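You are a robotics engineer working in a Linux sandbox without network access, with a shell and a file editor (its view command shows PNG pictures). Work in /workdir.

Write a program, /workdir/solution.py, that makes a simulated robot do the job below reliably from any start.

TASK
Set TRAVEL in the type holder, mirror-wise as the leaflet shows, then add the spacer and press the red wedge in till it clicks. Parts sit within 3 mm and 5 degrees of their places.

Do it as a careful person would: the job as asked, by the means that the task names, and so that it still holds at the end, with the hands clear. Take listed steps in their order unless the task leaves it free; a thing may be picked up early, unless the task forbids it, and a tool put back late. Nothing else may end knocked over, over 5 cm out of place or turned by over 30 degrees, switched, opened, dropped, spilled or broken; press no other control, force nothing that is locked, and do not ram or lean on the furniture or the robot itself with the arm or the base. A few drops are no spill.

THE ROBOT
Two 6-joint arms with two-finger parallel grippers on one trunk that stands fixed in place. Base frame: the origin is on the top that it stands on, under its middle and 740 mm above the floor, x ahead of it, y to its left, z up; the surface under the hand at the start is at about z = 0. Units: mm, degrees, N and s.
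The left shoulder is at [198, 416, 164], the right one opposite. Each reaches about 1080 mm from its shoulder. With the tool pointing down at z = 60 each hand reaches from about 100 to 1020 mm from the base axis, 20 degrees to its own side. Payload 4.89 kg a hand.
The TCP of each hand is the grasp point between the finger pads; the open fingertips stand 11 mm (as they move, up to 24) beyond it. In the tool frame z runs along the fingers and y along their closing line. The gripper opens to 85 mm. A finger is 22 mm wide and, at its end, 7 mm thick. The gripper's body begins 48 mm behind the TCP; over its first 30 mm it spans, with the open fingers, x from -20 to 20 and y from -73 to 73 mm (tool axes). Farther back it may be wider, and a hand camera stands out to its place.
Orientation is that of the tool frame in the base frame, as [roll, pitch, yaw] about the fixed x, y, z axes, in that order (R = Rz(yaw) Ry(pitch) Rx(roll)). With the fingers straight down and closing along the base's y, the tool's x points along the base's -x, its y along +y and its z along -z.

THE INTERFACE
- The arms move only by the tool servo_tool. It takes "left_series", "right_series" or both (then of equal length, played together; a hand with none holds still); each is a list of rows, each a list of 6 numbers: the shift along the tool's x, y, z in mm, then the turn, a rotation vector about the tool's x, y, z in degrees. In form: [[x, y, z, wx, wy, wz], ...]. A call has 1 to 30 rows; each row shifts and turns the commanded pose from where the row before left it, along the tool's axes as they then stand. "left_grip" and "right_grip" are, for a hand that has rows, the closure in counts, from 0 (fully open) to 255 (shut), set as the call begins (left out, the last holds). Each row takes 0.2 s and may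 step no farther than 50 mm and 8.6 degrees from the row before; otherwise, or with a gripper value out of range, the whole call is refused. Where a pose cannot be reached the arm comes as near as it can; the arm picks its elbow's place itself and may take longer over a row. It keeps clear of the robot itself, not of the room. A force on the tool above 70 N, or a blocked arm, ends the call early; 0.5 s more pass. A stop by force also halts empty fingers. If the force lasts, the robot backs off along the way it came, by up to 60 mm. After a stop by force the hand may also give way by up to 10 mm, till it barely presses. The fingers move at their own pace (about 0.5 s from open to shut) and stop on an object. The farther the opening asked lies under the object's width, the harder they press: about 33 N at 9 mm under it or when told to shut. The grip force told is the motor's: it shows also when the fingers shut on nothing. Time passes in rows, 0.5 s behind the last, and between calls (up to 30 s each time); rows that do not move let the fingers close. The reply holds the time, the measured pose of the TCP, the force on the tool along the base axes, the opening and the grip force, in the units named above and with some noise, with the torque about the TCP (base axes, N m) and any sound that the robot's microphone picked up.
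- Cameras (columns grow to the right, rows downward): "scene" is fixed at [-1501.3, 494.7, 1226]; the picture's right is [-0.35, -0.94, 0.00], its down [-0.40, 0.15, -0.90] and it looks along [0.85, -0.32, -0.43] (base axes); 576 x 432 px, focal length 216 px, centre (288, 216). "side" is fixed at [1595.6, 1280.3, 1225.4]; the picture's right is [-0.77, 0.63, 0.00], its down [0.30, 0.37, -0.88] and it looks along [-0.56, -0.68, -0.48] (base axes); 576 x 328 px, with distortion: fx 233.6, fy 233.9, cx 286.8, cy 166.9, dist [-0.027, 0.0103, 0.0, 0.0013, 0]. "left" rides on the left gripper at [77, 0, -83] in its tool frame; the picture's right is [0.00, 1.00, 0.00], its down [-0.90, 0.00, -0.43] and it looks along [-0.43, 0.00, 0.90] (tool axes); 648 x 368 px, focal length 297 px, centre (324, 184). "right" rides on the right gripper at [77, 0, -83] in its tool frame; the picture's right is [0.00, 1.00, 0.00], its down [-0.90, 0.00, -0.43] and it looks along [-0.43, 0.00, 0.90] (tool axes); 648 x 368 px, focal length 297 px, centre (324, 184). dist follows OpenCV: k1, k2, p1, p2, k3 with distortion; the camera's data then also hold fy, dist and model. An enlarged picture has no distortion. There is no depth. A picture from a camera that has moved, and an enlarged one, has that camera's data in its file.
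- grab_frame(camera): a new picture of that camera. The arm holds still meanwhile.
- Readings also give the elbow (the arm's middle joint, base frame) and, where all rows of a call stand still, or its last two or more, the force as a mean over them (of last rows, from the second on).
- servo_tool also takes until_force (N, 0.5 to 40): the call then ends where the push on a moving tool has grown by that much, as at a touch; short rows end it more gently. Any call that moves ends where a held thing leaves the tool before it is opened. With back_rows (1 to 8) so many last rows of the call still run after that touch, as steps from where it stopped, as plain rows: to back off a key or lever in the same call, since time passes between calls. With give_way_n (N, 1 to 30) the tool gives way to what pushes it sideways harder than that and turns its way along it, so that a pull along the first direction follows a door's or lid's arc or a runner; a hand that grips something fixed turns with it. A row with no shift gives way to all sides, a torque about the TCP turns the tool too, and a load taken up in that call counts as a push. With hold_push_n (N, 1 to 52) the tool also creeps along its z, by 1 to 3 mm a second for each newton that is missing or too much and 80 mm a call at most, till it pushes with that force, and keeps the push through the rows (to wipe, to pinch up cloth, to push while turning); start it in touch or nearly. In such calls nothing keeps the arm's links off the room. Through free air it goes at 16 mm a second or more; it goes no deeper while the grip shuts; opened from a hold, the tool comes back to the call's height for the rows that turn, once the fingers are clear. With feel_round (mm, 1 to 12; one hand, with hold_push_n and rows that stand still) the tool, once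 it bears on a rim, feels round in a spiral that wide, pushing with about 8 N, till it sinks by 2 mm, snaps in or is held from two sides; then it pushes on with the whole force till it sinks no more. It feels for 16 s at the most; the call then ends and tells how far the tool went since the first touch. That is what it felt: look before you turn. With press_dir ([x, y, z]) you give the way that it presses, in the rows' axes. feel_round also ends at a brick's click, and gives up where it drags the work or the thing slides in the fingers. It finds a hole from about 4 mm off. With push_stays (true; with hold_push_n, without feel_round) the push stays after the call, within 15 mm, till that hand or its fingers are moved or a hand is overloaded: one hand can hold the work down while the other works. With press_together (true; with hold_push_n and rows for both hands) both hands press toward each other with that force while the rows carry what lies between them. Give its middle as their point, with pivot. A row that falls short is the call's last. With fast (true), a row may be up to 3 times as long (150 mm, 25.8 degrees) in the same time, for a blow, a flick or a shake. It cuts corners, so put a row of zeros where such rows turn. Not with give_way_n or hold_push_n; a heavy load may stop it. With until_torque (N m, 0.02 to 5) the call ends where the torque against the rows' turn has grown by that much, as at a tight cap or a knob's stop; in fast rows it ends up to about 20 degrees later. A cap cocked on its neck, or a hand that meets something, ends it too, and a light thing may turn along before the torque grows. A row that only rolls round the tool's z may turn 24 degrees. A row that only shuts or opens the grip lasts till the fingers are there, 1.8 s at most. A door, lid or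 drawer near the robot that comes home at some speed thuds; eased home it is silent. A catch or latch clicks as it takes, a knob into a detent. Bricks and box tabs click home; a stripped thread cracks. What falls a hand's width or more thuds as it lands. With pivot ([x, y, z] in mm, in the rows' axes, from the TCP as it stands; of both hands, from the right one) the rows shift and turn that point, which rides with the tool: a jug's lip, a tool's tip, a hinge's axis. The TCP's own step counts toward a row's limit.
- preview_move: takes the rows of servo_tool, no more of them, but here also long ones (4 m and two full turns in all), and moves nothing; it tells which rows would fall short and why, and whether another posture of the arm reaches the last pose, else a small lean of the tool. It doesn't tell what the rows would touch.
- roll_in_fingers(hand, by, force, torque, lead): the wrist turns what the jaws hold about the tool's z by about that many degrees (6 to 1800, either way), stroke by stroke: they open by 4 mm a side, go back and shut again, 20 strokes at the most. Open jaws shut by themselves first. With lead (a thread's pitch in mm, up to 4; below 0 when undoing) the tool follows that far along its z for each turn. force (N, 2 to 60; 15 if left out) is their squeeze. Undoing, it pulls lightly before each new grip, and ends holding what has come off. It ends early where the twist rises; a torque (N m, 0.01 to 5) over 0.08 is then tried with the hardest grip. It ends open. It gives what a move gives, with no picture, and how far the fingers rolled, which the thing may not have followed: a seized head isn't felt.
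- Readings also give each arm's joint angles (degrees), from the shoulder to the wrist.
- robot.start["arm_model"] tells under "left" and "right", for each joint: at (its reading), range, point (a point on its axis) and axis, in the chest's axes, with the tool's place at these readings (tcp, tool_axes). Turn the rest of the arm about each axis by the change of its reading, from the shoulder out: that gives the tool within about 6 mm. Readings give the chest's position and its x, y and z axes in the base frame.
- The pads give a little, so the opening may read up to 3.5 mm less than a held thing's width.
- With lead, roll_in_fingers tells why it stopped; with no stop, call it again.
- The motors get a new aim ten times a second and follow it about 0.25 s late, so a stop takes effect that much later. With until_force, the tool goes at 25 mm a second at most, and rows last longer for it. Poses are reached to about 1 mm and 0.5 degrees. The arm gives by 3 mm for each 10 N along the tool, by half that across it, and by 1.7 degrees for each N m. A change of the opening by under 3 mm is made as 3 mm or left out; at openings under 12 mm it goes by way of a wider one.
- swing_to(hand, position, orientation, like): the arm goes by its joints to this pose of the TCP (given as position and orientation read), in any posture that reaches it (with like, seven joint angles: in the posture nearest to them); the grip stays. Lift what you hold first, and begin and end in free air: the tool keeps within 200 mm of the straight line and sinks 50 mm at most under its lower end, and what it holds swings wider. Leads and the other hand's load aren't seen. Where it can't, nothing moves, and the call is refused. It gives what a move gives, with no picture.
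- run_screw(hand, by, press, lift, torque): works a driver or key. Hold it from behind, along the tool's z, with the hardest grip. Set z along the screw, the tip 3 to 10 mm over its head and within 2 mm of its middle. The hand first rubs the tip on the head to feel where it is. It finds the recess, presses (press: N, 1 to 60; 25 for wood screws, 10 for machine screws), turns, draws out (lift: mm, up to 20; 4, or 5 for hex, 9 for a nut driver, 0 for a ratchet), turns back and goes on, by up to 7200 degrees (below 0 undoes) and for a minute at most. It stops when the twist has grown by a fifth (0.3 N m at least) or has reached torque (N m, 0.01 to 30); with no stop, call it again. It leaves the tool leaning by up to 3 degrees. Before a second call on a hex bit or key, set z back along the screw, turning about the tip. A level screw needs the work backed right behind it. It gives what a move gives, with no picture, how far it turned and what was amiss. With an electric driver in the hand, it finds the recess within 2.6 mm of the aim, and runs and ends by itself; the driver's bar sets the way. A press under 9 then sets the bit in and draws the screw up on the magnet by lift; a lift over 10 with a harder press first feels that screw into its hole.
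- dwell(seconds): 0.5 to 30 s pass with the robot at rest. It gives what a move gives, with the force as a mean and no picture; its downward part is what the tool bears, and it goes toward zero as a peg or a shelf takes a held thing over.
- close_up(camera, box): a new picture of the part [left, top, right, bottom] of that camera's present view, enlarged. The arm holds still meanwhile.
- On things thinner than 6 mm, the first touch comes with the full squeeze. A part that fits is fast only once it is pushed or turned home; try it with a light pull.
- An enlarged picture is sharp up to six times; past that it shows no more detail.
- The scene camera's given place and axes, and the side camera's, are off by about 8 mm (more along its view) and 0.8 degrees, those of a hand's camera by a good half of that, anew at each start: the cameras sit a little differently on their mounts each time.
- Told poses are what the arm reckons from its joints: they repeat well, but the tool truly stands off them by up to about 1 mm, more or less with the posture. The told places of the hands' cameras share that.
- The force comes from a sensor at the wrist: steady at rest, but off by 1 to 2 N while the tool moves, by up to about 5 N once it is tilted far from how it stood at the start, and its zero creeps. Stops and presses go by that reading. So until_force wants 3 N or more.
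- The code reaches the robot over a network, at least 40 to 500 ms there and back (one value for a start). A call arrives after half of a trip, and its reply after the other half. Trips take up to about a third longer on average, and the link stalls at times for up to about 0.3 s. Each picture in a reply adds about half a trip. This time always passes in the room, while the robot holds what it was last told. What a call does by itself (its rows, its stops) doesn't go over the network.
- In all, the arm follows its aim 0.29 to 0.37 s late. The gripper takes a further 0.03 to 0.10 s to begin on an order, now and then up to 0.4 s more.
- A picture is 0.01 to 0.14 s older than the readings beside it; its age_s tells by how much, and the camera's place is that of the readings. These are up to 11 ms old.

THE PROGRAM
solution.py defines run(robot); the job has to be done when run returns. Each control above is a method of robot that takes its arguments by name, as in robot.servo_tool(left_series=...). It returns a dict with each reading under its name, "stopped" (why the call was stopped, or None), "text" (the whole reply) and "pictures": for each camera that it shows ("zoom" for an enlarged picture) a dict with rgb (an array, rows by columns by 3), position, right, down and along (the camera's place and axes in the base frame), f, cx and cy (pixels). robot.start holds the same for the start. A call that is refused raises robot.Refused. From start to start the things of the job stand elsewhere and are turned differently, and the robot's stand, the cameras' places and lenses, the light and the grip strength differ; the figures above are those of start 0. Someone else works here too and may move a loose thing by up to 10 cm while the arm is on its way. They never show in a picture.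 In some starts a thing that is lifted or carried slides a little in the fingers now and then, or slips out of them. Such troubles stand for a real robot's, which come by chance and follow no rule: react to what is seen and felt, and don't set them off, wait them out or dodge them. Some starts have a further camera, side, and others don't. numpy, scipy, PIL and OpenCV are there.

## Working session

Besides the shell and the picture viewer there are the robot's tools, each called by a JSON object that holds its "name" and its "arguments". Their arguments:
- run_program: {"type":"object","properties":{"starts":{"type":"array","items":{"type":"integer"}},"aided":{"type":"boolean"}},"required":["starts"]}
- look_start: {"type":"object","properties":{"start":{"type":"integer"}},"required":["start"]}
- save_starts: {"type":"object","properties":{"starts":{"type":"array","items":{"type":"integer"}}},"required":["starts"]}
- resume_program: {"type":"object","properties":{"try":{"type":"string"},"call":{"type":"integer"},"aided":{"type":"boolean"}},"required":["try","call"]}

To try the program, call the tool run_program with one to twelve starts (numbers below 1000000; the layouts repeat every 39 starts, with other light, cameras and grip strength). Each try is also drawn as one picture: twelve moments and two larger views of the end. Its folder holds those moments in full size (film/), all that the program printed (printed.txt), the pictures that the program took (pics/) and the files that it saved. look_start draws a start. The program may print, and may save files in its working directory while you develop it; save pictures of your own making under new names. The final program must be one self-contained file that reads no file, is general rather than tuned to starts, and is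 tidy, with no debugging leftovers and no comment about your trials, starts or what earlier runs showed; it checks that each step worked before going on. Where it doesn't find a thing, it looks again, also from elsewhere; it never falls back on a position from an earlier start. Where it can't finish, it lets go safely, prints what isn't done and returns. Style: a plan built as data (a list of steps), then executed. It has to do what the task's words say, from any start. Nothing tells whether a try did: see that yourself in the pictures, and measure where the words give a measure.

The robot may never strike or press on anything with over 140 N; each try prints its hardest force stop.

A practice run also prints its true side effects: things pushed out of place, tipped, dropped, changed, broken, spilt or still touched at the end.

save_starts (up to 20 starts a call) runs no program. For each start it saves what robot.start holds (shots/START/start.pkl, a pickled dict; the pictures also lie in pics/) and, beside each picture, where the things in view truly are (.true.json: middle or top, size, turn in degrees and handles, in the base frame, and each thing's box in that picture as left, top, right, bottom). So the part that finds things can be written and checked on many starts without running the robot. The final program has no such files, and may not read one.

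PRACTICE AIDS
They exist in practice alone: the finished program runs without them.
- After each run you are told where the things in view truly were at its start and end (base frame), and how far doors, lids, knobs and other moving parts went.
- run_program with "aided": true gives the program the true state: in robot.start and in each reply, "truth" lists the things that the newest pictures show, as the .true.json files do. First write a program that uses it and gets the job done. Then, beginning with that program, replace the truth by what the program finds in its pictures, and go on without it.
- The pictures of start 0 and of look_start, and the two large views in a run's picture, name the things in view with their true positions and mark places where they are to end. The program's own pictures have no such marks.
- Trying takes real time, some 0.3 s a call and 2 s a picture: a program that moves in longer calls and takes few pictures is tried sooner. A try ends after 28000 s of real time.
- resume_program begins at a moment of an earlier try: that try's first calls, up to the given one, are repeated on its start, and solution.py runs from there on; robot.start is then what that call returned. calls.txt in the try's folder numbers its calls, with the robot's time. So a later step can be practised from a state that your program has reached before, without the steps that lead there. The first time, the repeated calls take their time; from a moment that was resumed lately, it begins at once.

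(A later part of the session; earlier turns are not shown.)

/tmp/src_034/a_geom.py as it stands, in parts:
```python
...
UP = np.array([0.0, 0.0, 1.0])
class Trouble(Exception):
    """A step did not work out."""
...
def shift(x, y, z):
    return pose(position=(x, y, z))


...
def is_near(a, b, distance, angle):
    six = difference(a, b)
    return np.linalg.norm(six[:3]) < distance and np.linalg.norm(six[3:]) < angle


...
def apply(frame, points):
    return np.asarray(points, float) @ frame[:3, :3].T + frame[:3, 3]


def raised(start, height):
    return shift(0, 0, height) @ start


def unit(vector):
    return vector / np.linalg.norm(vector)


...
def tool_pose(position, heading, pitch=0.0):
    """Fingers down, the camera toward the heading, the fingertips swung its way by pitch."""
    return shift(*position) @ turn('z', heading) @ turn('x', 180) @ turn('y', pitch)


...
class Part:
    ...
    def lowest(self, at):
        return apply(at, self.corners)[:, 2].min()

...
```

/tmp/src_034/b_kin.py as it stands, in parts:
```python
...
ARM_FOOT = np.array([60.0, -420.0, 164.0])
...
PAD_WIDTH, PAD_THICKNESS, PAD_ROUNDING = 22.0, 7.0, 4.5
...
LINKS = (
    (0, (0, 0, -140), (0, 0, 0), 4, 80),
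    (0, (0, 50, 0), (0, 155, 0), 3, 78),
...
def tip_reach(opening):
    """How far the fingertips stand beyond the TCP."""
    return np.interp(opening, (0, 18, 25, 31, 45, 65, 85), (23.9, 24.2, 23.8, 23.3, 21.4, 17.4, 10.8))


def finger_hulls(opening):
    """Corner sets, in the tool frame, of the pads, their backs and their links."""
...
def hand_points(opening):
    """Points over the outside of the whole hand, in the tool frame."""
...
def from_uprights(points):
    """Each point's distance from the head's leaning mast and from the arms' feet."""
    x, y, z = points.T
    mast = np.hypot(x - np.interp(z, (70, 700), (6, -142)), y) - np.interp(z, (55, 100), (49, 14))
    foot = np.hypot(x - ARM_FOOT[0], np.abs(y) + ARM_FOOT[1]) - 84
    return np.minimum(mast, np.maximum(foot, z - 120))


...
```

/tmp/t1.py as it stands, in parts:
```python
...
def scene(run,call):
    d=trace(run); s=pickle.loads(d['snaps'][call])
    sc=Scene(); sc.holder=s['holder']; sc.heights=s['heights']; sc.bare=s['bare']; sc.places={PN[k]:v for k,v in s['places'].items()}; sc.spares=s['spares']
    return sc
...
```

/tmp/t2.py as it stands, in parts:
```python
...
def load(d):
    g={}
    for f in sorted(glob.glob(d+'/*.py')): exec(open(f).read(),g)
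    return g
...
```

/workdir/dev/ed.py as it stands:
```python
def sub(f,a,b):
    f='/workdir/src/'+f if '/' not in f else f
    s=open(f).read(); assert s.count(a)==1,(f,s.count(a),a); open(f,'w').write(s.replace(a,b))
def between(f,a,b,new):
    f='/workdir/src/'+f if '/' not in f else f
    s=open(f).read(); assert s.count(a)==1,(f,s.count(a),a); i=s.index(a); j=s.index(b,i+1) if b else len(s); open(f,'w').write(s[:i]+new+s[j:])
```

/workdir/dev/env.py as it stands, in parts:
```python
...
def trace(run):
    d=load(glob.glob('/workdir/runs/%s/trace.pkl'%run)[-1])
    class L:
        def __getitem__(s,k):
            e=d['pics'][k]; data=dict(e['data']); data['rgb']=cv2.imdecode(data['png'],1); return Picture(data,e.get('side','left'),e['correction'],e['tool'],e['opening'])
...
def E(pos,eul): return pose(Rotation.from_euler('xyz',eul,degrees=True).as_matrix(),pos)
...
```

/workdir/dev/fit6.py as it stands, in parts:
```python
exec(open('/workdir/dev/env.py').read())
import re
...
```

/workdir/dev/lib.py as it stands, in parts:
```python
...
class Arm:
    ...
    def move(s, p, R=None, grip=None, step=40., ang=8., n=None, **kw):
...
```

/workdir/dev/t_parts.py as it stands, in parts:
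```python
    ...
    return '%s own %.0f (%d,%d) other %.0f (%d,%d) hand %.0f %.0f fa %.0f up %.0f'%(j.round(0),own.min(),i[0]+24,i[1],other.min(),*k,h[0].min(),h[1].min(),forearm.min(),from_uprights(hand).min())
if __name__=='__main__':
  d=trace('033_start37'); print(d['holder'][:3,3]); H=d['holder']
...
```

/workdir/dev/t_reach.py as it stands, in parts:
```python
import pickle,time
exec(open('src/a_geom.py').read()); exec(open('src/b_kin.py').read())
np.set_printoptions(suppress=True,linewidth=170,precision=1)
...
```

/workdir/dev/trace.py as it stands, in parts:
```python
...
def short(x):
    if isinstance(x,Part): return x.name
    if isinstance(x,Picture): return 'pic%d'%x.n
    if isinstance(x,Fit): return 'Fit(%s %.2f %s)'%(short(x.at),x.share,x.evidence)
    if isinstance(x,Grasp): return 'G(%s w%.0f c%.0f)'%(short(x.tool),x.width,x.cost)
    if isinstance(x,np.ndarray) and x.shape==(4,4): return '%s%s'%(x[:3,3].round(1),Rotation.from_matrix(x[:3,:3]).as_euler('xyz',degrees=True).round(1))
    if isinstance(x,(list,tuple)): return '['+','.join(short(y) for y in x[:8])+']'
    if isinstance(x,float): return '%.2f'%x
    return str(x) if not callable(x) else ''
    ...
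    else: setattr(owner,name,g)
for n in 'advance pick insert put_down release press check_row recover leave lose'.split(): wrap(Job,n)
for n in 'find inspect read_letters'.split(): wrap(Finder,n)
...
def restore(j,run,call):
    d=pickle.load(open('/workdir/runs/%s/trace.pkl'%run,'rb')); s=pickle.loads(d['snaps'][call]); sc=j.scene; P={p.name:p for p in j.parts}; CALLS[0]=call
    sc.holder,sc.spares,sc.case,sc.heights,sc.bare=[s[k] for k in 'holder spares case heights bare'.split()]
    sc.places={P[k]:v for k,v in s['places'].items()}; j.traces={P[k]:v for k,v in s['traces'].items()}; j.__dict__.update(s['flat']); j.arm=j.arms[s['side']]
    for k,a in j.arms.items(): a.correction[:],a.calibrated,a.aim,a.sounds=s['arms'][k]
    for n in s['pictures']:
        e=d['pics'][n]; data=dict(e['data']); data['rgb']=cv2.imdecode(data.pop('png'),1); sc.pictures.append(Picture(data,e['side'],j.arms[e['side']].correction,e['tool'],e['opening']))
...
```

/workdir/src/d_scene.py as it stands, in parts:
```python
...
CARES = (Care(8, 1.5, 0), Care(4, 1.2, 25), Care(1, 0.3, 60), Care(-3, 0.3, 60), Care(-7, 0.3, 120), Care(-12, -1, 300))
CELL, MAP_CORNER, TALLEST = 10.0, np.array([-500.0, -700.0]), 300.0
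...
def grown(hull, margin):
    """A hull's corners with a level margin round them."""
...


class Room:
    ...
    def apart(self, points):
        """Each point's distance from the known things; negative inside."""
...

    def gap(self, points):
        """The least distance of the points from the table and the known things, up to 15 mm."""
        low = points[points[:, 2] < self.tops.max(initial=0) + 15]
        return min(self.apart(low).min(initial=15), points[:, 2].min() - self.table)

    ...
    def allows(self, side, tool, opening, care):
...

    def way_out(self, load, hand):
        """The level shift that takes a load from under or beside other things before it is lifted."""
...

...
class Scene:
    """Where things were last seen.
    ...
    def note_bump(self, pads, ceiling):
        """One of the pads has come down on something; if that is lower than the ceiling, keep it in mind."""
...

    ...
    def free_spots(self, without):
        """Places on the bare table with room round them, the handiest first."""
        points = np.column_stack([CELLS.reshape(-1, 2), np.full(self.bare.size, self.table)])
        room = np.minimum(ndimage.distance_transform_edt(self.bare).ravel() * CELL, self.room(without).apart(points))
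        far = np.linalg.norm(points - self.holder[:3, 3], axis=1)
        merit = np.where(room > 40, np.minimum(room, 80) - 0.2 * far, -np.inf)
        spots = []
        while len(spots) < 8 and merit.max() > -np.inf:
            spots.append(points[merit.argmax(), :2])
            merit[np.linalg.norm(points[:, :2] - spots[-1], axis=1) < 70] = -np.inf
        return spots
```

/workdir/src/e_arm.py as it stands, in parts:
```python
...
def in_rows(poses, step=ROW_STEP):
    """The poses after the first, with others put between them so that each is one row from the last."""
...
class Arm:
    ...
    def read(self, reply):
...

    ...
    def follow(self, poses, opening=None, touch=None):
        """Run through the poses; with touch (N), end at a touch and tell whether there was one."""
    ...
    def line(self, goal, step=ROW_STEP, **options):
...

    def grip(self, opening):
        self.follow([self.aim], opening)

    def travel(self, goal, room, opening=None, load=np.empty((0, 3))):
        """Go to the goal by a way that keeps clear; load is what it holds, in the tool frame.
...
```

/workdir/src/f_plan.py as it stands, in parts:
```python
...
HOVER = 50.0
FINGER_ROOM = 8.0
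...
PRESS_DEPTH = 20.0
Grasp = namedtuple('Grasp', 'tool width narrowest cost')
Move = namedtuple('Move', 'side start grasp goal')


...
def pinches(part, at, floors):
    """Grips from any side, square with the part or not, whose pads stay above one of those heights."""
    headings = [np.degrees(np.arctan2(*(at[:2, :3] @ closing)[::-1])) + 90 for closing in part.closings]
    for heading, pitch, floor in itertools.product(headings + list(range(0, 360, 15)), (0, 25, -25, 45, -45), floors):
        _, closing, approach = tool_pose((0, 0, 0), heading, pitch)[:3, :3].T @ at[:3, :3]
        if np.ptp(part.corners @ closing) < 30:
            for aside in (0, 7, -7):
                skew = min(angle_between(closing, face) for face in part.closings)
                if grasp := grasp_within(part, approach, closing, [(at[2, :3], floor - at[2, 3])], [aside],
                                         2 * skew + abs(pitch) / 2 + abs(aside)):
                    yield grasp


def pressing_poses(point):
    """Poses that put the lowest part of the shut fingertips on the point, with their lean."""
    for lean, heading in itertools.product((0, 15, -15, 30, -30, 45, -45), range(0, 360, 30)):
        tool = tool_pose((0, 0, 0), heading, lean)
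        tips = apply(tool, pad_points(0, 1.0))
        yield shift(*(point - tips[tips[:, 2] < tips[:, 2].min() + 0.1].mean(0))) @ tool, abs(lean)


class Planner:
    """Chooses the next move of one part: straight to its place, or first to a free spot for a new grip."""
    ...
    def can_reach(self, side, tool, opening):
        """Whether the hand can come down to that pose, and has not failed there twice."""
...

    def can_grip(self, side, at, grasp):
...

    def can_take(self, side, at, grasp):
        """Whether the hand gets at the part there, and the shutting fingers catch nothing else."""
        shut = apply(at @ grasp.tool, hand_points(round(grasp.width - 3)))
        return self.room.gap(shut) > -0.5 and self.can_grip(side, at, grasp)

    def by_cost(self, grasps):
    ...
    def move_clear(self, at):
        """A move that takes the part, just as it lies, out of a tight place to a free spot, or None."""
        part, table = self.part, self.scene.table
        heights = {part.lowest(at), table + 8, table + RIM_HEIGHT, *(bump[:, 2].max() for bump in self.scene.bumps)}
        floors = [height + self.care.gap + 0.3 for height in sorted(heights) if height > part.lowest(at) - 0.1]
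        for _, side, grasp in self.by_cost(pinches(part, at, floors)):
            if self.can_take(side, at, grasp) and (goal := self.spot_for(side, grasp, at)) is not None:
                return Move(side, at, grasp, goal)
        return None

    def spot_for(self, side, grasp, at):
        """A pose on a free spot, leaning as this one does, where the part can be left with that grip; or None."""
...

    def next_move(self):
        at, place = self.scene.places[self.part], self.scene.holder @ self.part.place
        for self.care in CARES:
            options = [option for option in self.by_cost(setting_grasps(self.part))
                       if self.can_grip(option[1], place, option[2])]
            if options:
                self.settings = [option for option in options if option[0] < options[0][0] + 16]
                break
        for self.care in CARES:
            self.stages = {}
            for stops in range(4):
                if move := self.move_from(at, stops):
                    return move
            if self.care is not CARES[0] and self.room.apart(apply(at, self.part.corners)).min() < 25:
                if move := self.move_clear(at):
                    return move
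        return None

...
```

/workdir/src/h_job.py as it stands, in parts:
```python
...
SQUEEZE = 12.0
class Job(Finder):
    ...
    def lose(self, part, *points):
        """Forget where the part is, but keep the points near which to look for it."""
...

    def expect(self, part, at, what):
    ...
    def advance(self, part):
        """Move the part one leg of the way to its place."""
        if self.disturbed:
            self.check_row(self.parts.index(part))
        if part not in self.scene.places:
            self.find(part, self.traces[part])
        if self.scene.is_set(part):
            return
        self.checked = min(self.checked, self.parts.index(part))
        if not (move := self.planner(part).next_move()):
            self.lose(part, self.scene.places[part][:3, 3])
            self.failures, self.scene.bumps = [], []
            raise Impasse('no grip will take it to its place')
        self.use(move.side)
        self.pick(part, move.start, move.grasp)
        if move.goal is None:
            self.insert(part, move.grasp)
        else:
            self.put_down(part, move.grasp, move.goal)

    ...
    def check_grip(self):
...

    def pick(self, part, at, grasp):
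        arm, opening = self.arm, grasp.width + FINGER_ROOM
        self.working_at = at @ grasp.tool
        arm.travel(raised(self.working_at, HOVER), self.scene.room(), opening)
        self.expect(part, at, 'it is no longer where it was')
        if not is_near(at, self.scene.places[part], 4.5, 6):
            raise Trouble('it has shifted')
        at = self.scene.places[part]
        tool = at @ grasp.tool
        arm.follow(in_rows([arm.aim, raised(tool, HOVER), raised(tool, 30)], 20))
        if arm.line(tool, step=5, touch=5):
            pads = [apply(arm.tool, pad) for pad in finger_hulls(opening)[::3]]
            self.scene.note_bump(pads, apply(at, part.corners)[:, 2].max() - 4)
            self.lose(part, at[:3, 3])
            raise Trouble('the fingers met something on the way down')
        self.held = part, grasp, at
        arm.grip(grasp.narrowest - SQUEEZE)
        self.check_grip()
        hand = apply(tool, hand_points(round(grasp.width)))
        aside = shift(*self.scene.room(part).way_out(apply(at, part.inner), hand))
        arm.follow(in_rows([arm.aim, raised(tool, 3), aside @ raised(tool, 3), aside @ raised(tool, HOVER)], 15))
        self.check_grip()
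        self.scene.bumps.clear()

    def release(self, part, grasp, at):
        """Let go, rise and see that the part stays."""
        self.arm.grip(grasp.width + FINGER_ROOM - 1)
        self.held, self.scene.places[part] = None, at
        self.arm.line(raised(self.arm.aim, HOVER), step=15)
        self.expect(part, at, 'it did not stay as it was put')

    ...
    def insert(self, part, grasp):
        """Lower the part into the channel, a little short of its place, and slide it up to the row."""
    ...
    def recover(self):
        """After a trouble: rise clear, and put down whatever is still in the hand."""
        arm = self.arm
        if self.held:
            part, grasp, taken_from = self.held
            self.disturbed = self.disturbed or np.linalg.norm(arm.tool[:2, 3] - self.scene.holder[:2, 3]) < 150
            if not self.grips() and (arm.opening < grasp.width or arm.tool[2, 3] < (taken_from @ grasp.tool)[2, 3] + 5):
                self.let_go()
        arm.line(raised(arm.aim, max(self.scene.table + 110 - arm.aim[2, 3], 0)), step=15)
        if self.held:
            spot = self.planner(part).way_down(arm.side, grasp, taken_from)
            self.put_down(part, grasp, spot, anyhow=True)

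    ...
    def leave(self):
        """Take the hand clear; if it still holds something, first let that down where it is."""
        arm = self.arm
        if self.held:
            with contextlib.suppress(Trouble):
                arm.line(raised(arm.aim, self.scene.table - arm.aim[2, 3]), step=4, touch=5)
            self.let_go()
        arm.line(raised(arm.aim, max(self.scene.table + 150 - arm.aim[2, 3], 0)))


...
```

```bash
cd /workdir; python - <<'E'
import sys; sys.path.insert(0,'dev')
from ed import sub,between
sub('b_kin.py',"(0, (0, 0, -140), (0, 0, 0), 4, 80),","(0, (0, 0, -100), (0, 0, 0), 4, 80),")
sub('b_kin.py',"np.abs(y) + ARM_FOOT[1]) - 84","np.abs(y) + ARM_FOOT[1]) - np.interp(z, (15, 30, 60), (76, 92, 98))")
sub('d_scene.py',"""    def gap(self, points):
""","""    def elbow_room(self, points):
        \"\"\"Each point's distance from the known things and from where the robot's own body keeps the hands away.\"\"\"
        return np.minimum(self.apart(points), from_uprights(points * (1, 1, 0) + 60 * UP) - 10)

    def gap(self, points):
""")
sub('d_scene.py',"""        room = np.minimum(ndimage.distance_transform_edt(self.bare).ravel() * CELL, self.room(without).apart(points))
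""","""        room = ndimage.distance_transform_edt(self.bare).ravel() * CELL
        room = np.minimum(room, self.room(without).elbow_room(points))
""")
sub('e_arm.py',"""    def grip(self, opening):
""","""    def rise(self, height):
        \"\"\"Go up to that height; where the robot's own body is in the way, back along the fingers first.\"\"\"
        for _ in range(3):
            with contextlib.suppress(OutOfReach):
                return self.line(raised(self.aim, max(height - self.aim[2, 3], 0)), step=15)
            self.line(self.aim @ shift(0, 0, -20), step=15)

    def grip(self, opening):
""")
f='f_plan.py'
sub(f,"Move = namedtuple('Move', 'side start grasp goal')\n","""DRAG_LENGTH = 35.0
Move = namedtuple('Move', 'side start grasp goal entry', defaults=[np.eye(4)])
Drag = namedtuple('Drag', 'side tool way')
""")
sub(f,"""Grasp = namedtuple('Grasp', 'tool width narrowest cost')
DRAG_LENGTH = 35.0
""","""DRAG_LENGTH = 35.0
Grasp = namedtuple('Grasp', 'tool width narrowest cost')
""")
sub(f,"""    for heading, pitch, floor in itertools.product(headings + list(range(0, 360, 15)), (0, 25, -25, 45, -45), floors):
""","""    pitches = (0, 25, -25, 35, 45, -45, 55)
    for heading, pitch, floor in itertools.product(headings + list(range(0, 360, 15)), pitches, floors):
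""")
sub(f,"""def pressing_poses(point):
""","""def entries(tool):
    \"\"\"Level shifts to where the hand may come down before it moves in: none, or some way back under its lean.\"\"\"
    back = -tool[:3, 2] * (1, 1, 0)
    return [np.eye(4)] + [shift(*length * unit(back)) for length in (12, 24) if np.linalg.norm(back) > 0.1]


def dragging_poses(part, at):
    \"\"\"Upright poses that put the shut fingertips on some of the part's top, the nearest to its middle first.\"\"\"
    points, poses = apply(at, part.inner), []
    top = points[points[:, 2] > points[:, 2].max() - 1]
    centre = np.r_[top.mean(0)[:2], apply(at, part.corners)[:, 2].max() + tip_reach(0)]
    for x, y, heading in itertools.product(range(-18, 19, 2), range(-18, 19, 2), range(0, 360, 15)):
        tool = tool_pose(centre + (x, y, 0), heading)
        under = np.abs((top - tool[:3, 3]) @ tool[:3, :2]) < (PAD_WIDTH / 2 - PAD_ROUNDING, PAD_THICKNESS)
        if (covered := under.all(1).sum()) >= 6:
            poses.append((covered, tool))
    return [tool for _, tool in sorted(poses, key=lambda entry: -entry[0])]


def pressing_poses(point):
""")
sub(f,"""    def can_take(self, side, at, grasp):
        \"\"\"Whether the hand gets at the part there, and the shutting fingers catch nothing else.\"\"\"
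        shut = apply(at @ grasp.tool, hand_points(round(grasp.width - 3)))
        return self.room.gap(shut) > -0.5 and self.can_grip(side, at, grasp)
""","""    def shuts_freely(self, at, grasp):
        \"\"\"Whether the shutting fingers catch nothing but the part.\"\"\"
        return self.room.gap(apply(at @ grasp.tool, hand_points(round(grasp.width - 3)))) > -0.5

    def can_take(self, side, at, grasp):
        return self.shuts_freely(at, grasp) and self.can_grip(side, at, grasp)
""")
sub(f,"""            if self.can_take(side, at, grasp) and (goal := self.spot_for(side, grasp, at)) is not None:
                return Move(side, at, grasp, goal)
        return None
""","""            tool = at @ grasp.tool
            if self.shuts_freely(at, grasp) and self.room.allows(side, tool, grasp.width + FINGER_ROOM, self.care):
                entry = next((entry for entry in entries(tool) if self.can_grip(side, entry @ at, grasp)), None)
                if entry is not None and (goal := self.spot_for(side, grasp, at)) is not None:
                    return Move(side, at, grasp, goal, entry)
        return None

    def drag_clear(self, at):
        \"\"\"A stroke with the fingertips on its top that draws the part out from under something, or None.\"\"\"
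        body = apply(at, self.part.inner)
        if self.part.lowest(at) > self.scene.table + 2 or self.room.apart(body).min() > 2:
            return None
        way = max(grown(np.zeros((1, 3)), DRAG_LENGTH), key=lambda way: sum(
            np.sort(self.room.elbow_room(body + way * share))[:len(body) // 4].mean() for share in (0.3, 0.6, 1)))
        return next((Drag(side, tool, way) for tool in dragging_poses(self.part, at) for side in self.sides
                     if all(self.can_reach(side, shift(*way * share) @ tool, 0) for share in (0, 0.5, 1))), None)
""")
sub(f,"""            if self.care is not CARES[0] and self.room.apart(apply(at, self.part.corners)).min() < 25:
                if move := self.move_clear(at):
                    return move
""","""            if self.care is not CARES[0] and self.room.elbow_room(apply(at, self.part.corners)).min() < 25:
                if move := self.move_clear(at) or self.drag_clear(at):
                    return move
""")
f='h_job.py'
sub(f,"""        self.pick(part, move.start, move.grasp)
        if move.goal is None:
""","""        if isinstance(move, Drag):
            return self.drag(part, move.tool, move.way)
        self.pick(part, move.start, move.grasp, move.entry)
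        if move.goal is None:
""")
between(f,"    def pick(self, part, at, grasp):","    def release(",'''    def hover(self, part, at, tool, opening):
        """Go over that pose of the tool and see that the part still lies at its own; give where just it lies."""
        self.working_at = tool
        self.arm.travel(raised(tool, HOVER), self.scene.room(), opening)
        self.expect(part, at, 'it is no longer where it was')
        if not is_near(at, self.scene.places[part], 4.5, 6):
            raise Trouble('it has shifted')
        return self.scene.places[part]

    def pick(self, part, at, grasp, entry):
        """Come down at the entry's shift, move in, grip, and take the part out the same way."""
        arm, opening = self.arm, grasp.width + FINGER_ROOM
        at = self.hover(part, at, entry @ at @ grasp.tool, opening)
        tool = at @ grasp.tool
        arm.follow(in_rows([arm.aim, raised(entry @ tool, HOVER), raised(entry @ tool, 30)], 20))
        if arm.follow(in_rows([arm.aim, entry @ tool, tool], 5), touch=5):
            pads = [apply(arm.tool, pad) for pad in finger_hulls(opening)[::3]]
            self.scene.note_bump(pads, apply(at, part.corners)[:, 2].max() - 4)
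            self.lose(part, at[:3, 3])
            raise Trouble('the fingers met something on the way down')
        self.held = part, grasp, at
        arm.grip(grasp.narrowest - SQUEEZE)
        self.check_grip()
        hand = apply(entry @ tool, hand_points(round(grasp.width)))
        out = shift(*self.scene.room(part).way_out(apply(entry @ at, part.inner), hand)) @ entry @ tool
        arm.follow(in_rows([arm.aim, raised(tool, 3), raised(out, 3), raised(out, HOVER)], 15))
        self.check_grip()
        self.scene.bumps.clear()

    def drag(self, part, tool, way):
        """Bear lightly on the part with the shut fingertips and draw it along."""
        arm, at = self.arm, self.scene.places[part]
        seen = self.hover(part, at, tool, 0)
        arm.line(raised(tool, 8), step=20)
        if not arm.line(raised(tool, -5), step=2, touch=4):
            raise Trouble('the fingertips missed it')
        arm.line(shift(*way) @ arm.aim, step=4)
        arm.line(raised(arm.aim, HOVER), step=15)
        self.expect(part, shift(*way) @ seen, 'it did not follow the fingertips all the way')

''')
sub(f,"        arm.line(raised(arm.aim, max(self.scene.table + 110 - arm.aim[2, 3], 0)), step=15)\n","        arm.rise(self.scene.table + 110)\n")
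sub(f,"        arm.line(raised(arm.aim, max(self.scene.table + 150 - arm.aim[2, 3], 0)))\n","        arm.rise(self.scene.table + 150)\n")
sub('/workdir/dev/trace.py',"'advance pick insert","'advance pick drag insert")
E
cat > dev/t_dead.py <<'E'
exec(open('/workdir/dev/env.py').read())
def scene_of(run,call):
    d=load('/workdir/runs/%s/trace.pkl'%run); s=pickle.loads(d['snaps'][call])
    sc=Scene(); sc.holder,sc.spares,sc.case,sc.heights,sc.bare=[s[x] for x in 'holder spares case heights bare'.split()]; sc.places={PN[n]:v for n,v in s['places'].items()}
    return sc
def sh(x): return '%s%s'%(x[:3,3].round(1),Rotation.from_matrix(x[:3,:3]).as_euler('xyz',degrees=True).round(1))
def plan(sc,part):
    t=time.time(); P=Planner(sc,part,'left',[]); mv=P.next_move()
    if isinstance(mv,Move): print(' move',mv.side,CARES.index(P.care),sh(mv.start@mv.grasp.tool),'w%.0f c%.0f'%(mv.grasp.width,mv.grasp.cost),'entry',mv.entry[:3,3],'goal',mv.goal is not None and sh(mv.goal),'%.0fs'%(time.time()-t))
    elif mv: print(' drag',mv.side,CARES.index(P.care),sh(mv.tool),mv.way,'%.0fs'%(time.time()-t))
    else: print(' none','%.0fs'%(time.time()-t))
if __name__=='__main__':
    sc=scene_of('038_start120',355); plan(sc,PN['wedge'])
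    sc=scene_of('037_start115',527); plan(sc,PN['L'])
    sc=scene_of('038_start122',296); sc.places[PN['spacer']]=E([141.3,67.3,6.2],[-16.3,90,0]); plan(sc,PN['spacer'])
E
python dev/t_dead.py
```

```text
 move left 1 [160.9 340.8  21.1][180. -55. 165.] w26 c87 entry [11.59 -3.11  0.  ] goal [203.5 266.5   8.4][  90.     0.  -105.1] 11s
 move right 2 [178.1 406.1  33.6][180.  25.   0.] w26 c177 entry [0. 0. 0.] goal [336.7 451.7   8.7][ -88.3    0.2 -171.3] 29s
 drag left 1 [142.6  77.5  36.1][180.   0. 135.] [-24.75  24.75   0.  ] 21s
```

```bash
cd /workdir; ls; wc -l src/*.py; cat build.sh; ls runs 2>/dev/null | tail -5; ls -d */ | head -30
```

```text
__pycache__
build.sh
dev
layouts.txt
pics
runs
shots
solution.py
src
start0
  274 src/a_geom.py
  148 src/b_kin.py
  438 src/c_vision.py
  162 src/d_scene.py
  174 src/e_arm.py
  227 src/f_plan.py
  225 src/g_look.py
  301 src/h_job.py
 1949 total
#!/bin/bash
# ./build.sh [dev/trace.py [RUN CALL]]
cd /workdir; cat src/*.py $1 > solution.py; [ -n "$2" ] && echo "RESUME=('$2',$3)" >> solution.py; python -m py_compile solution.py && echo built
038_start128
038_start129
038_start131
038_start49
039_start115
__pycache__/
dev/
pics/
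runs/
shots/
src/
start0/
```

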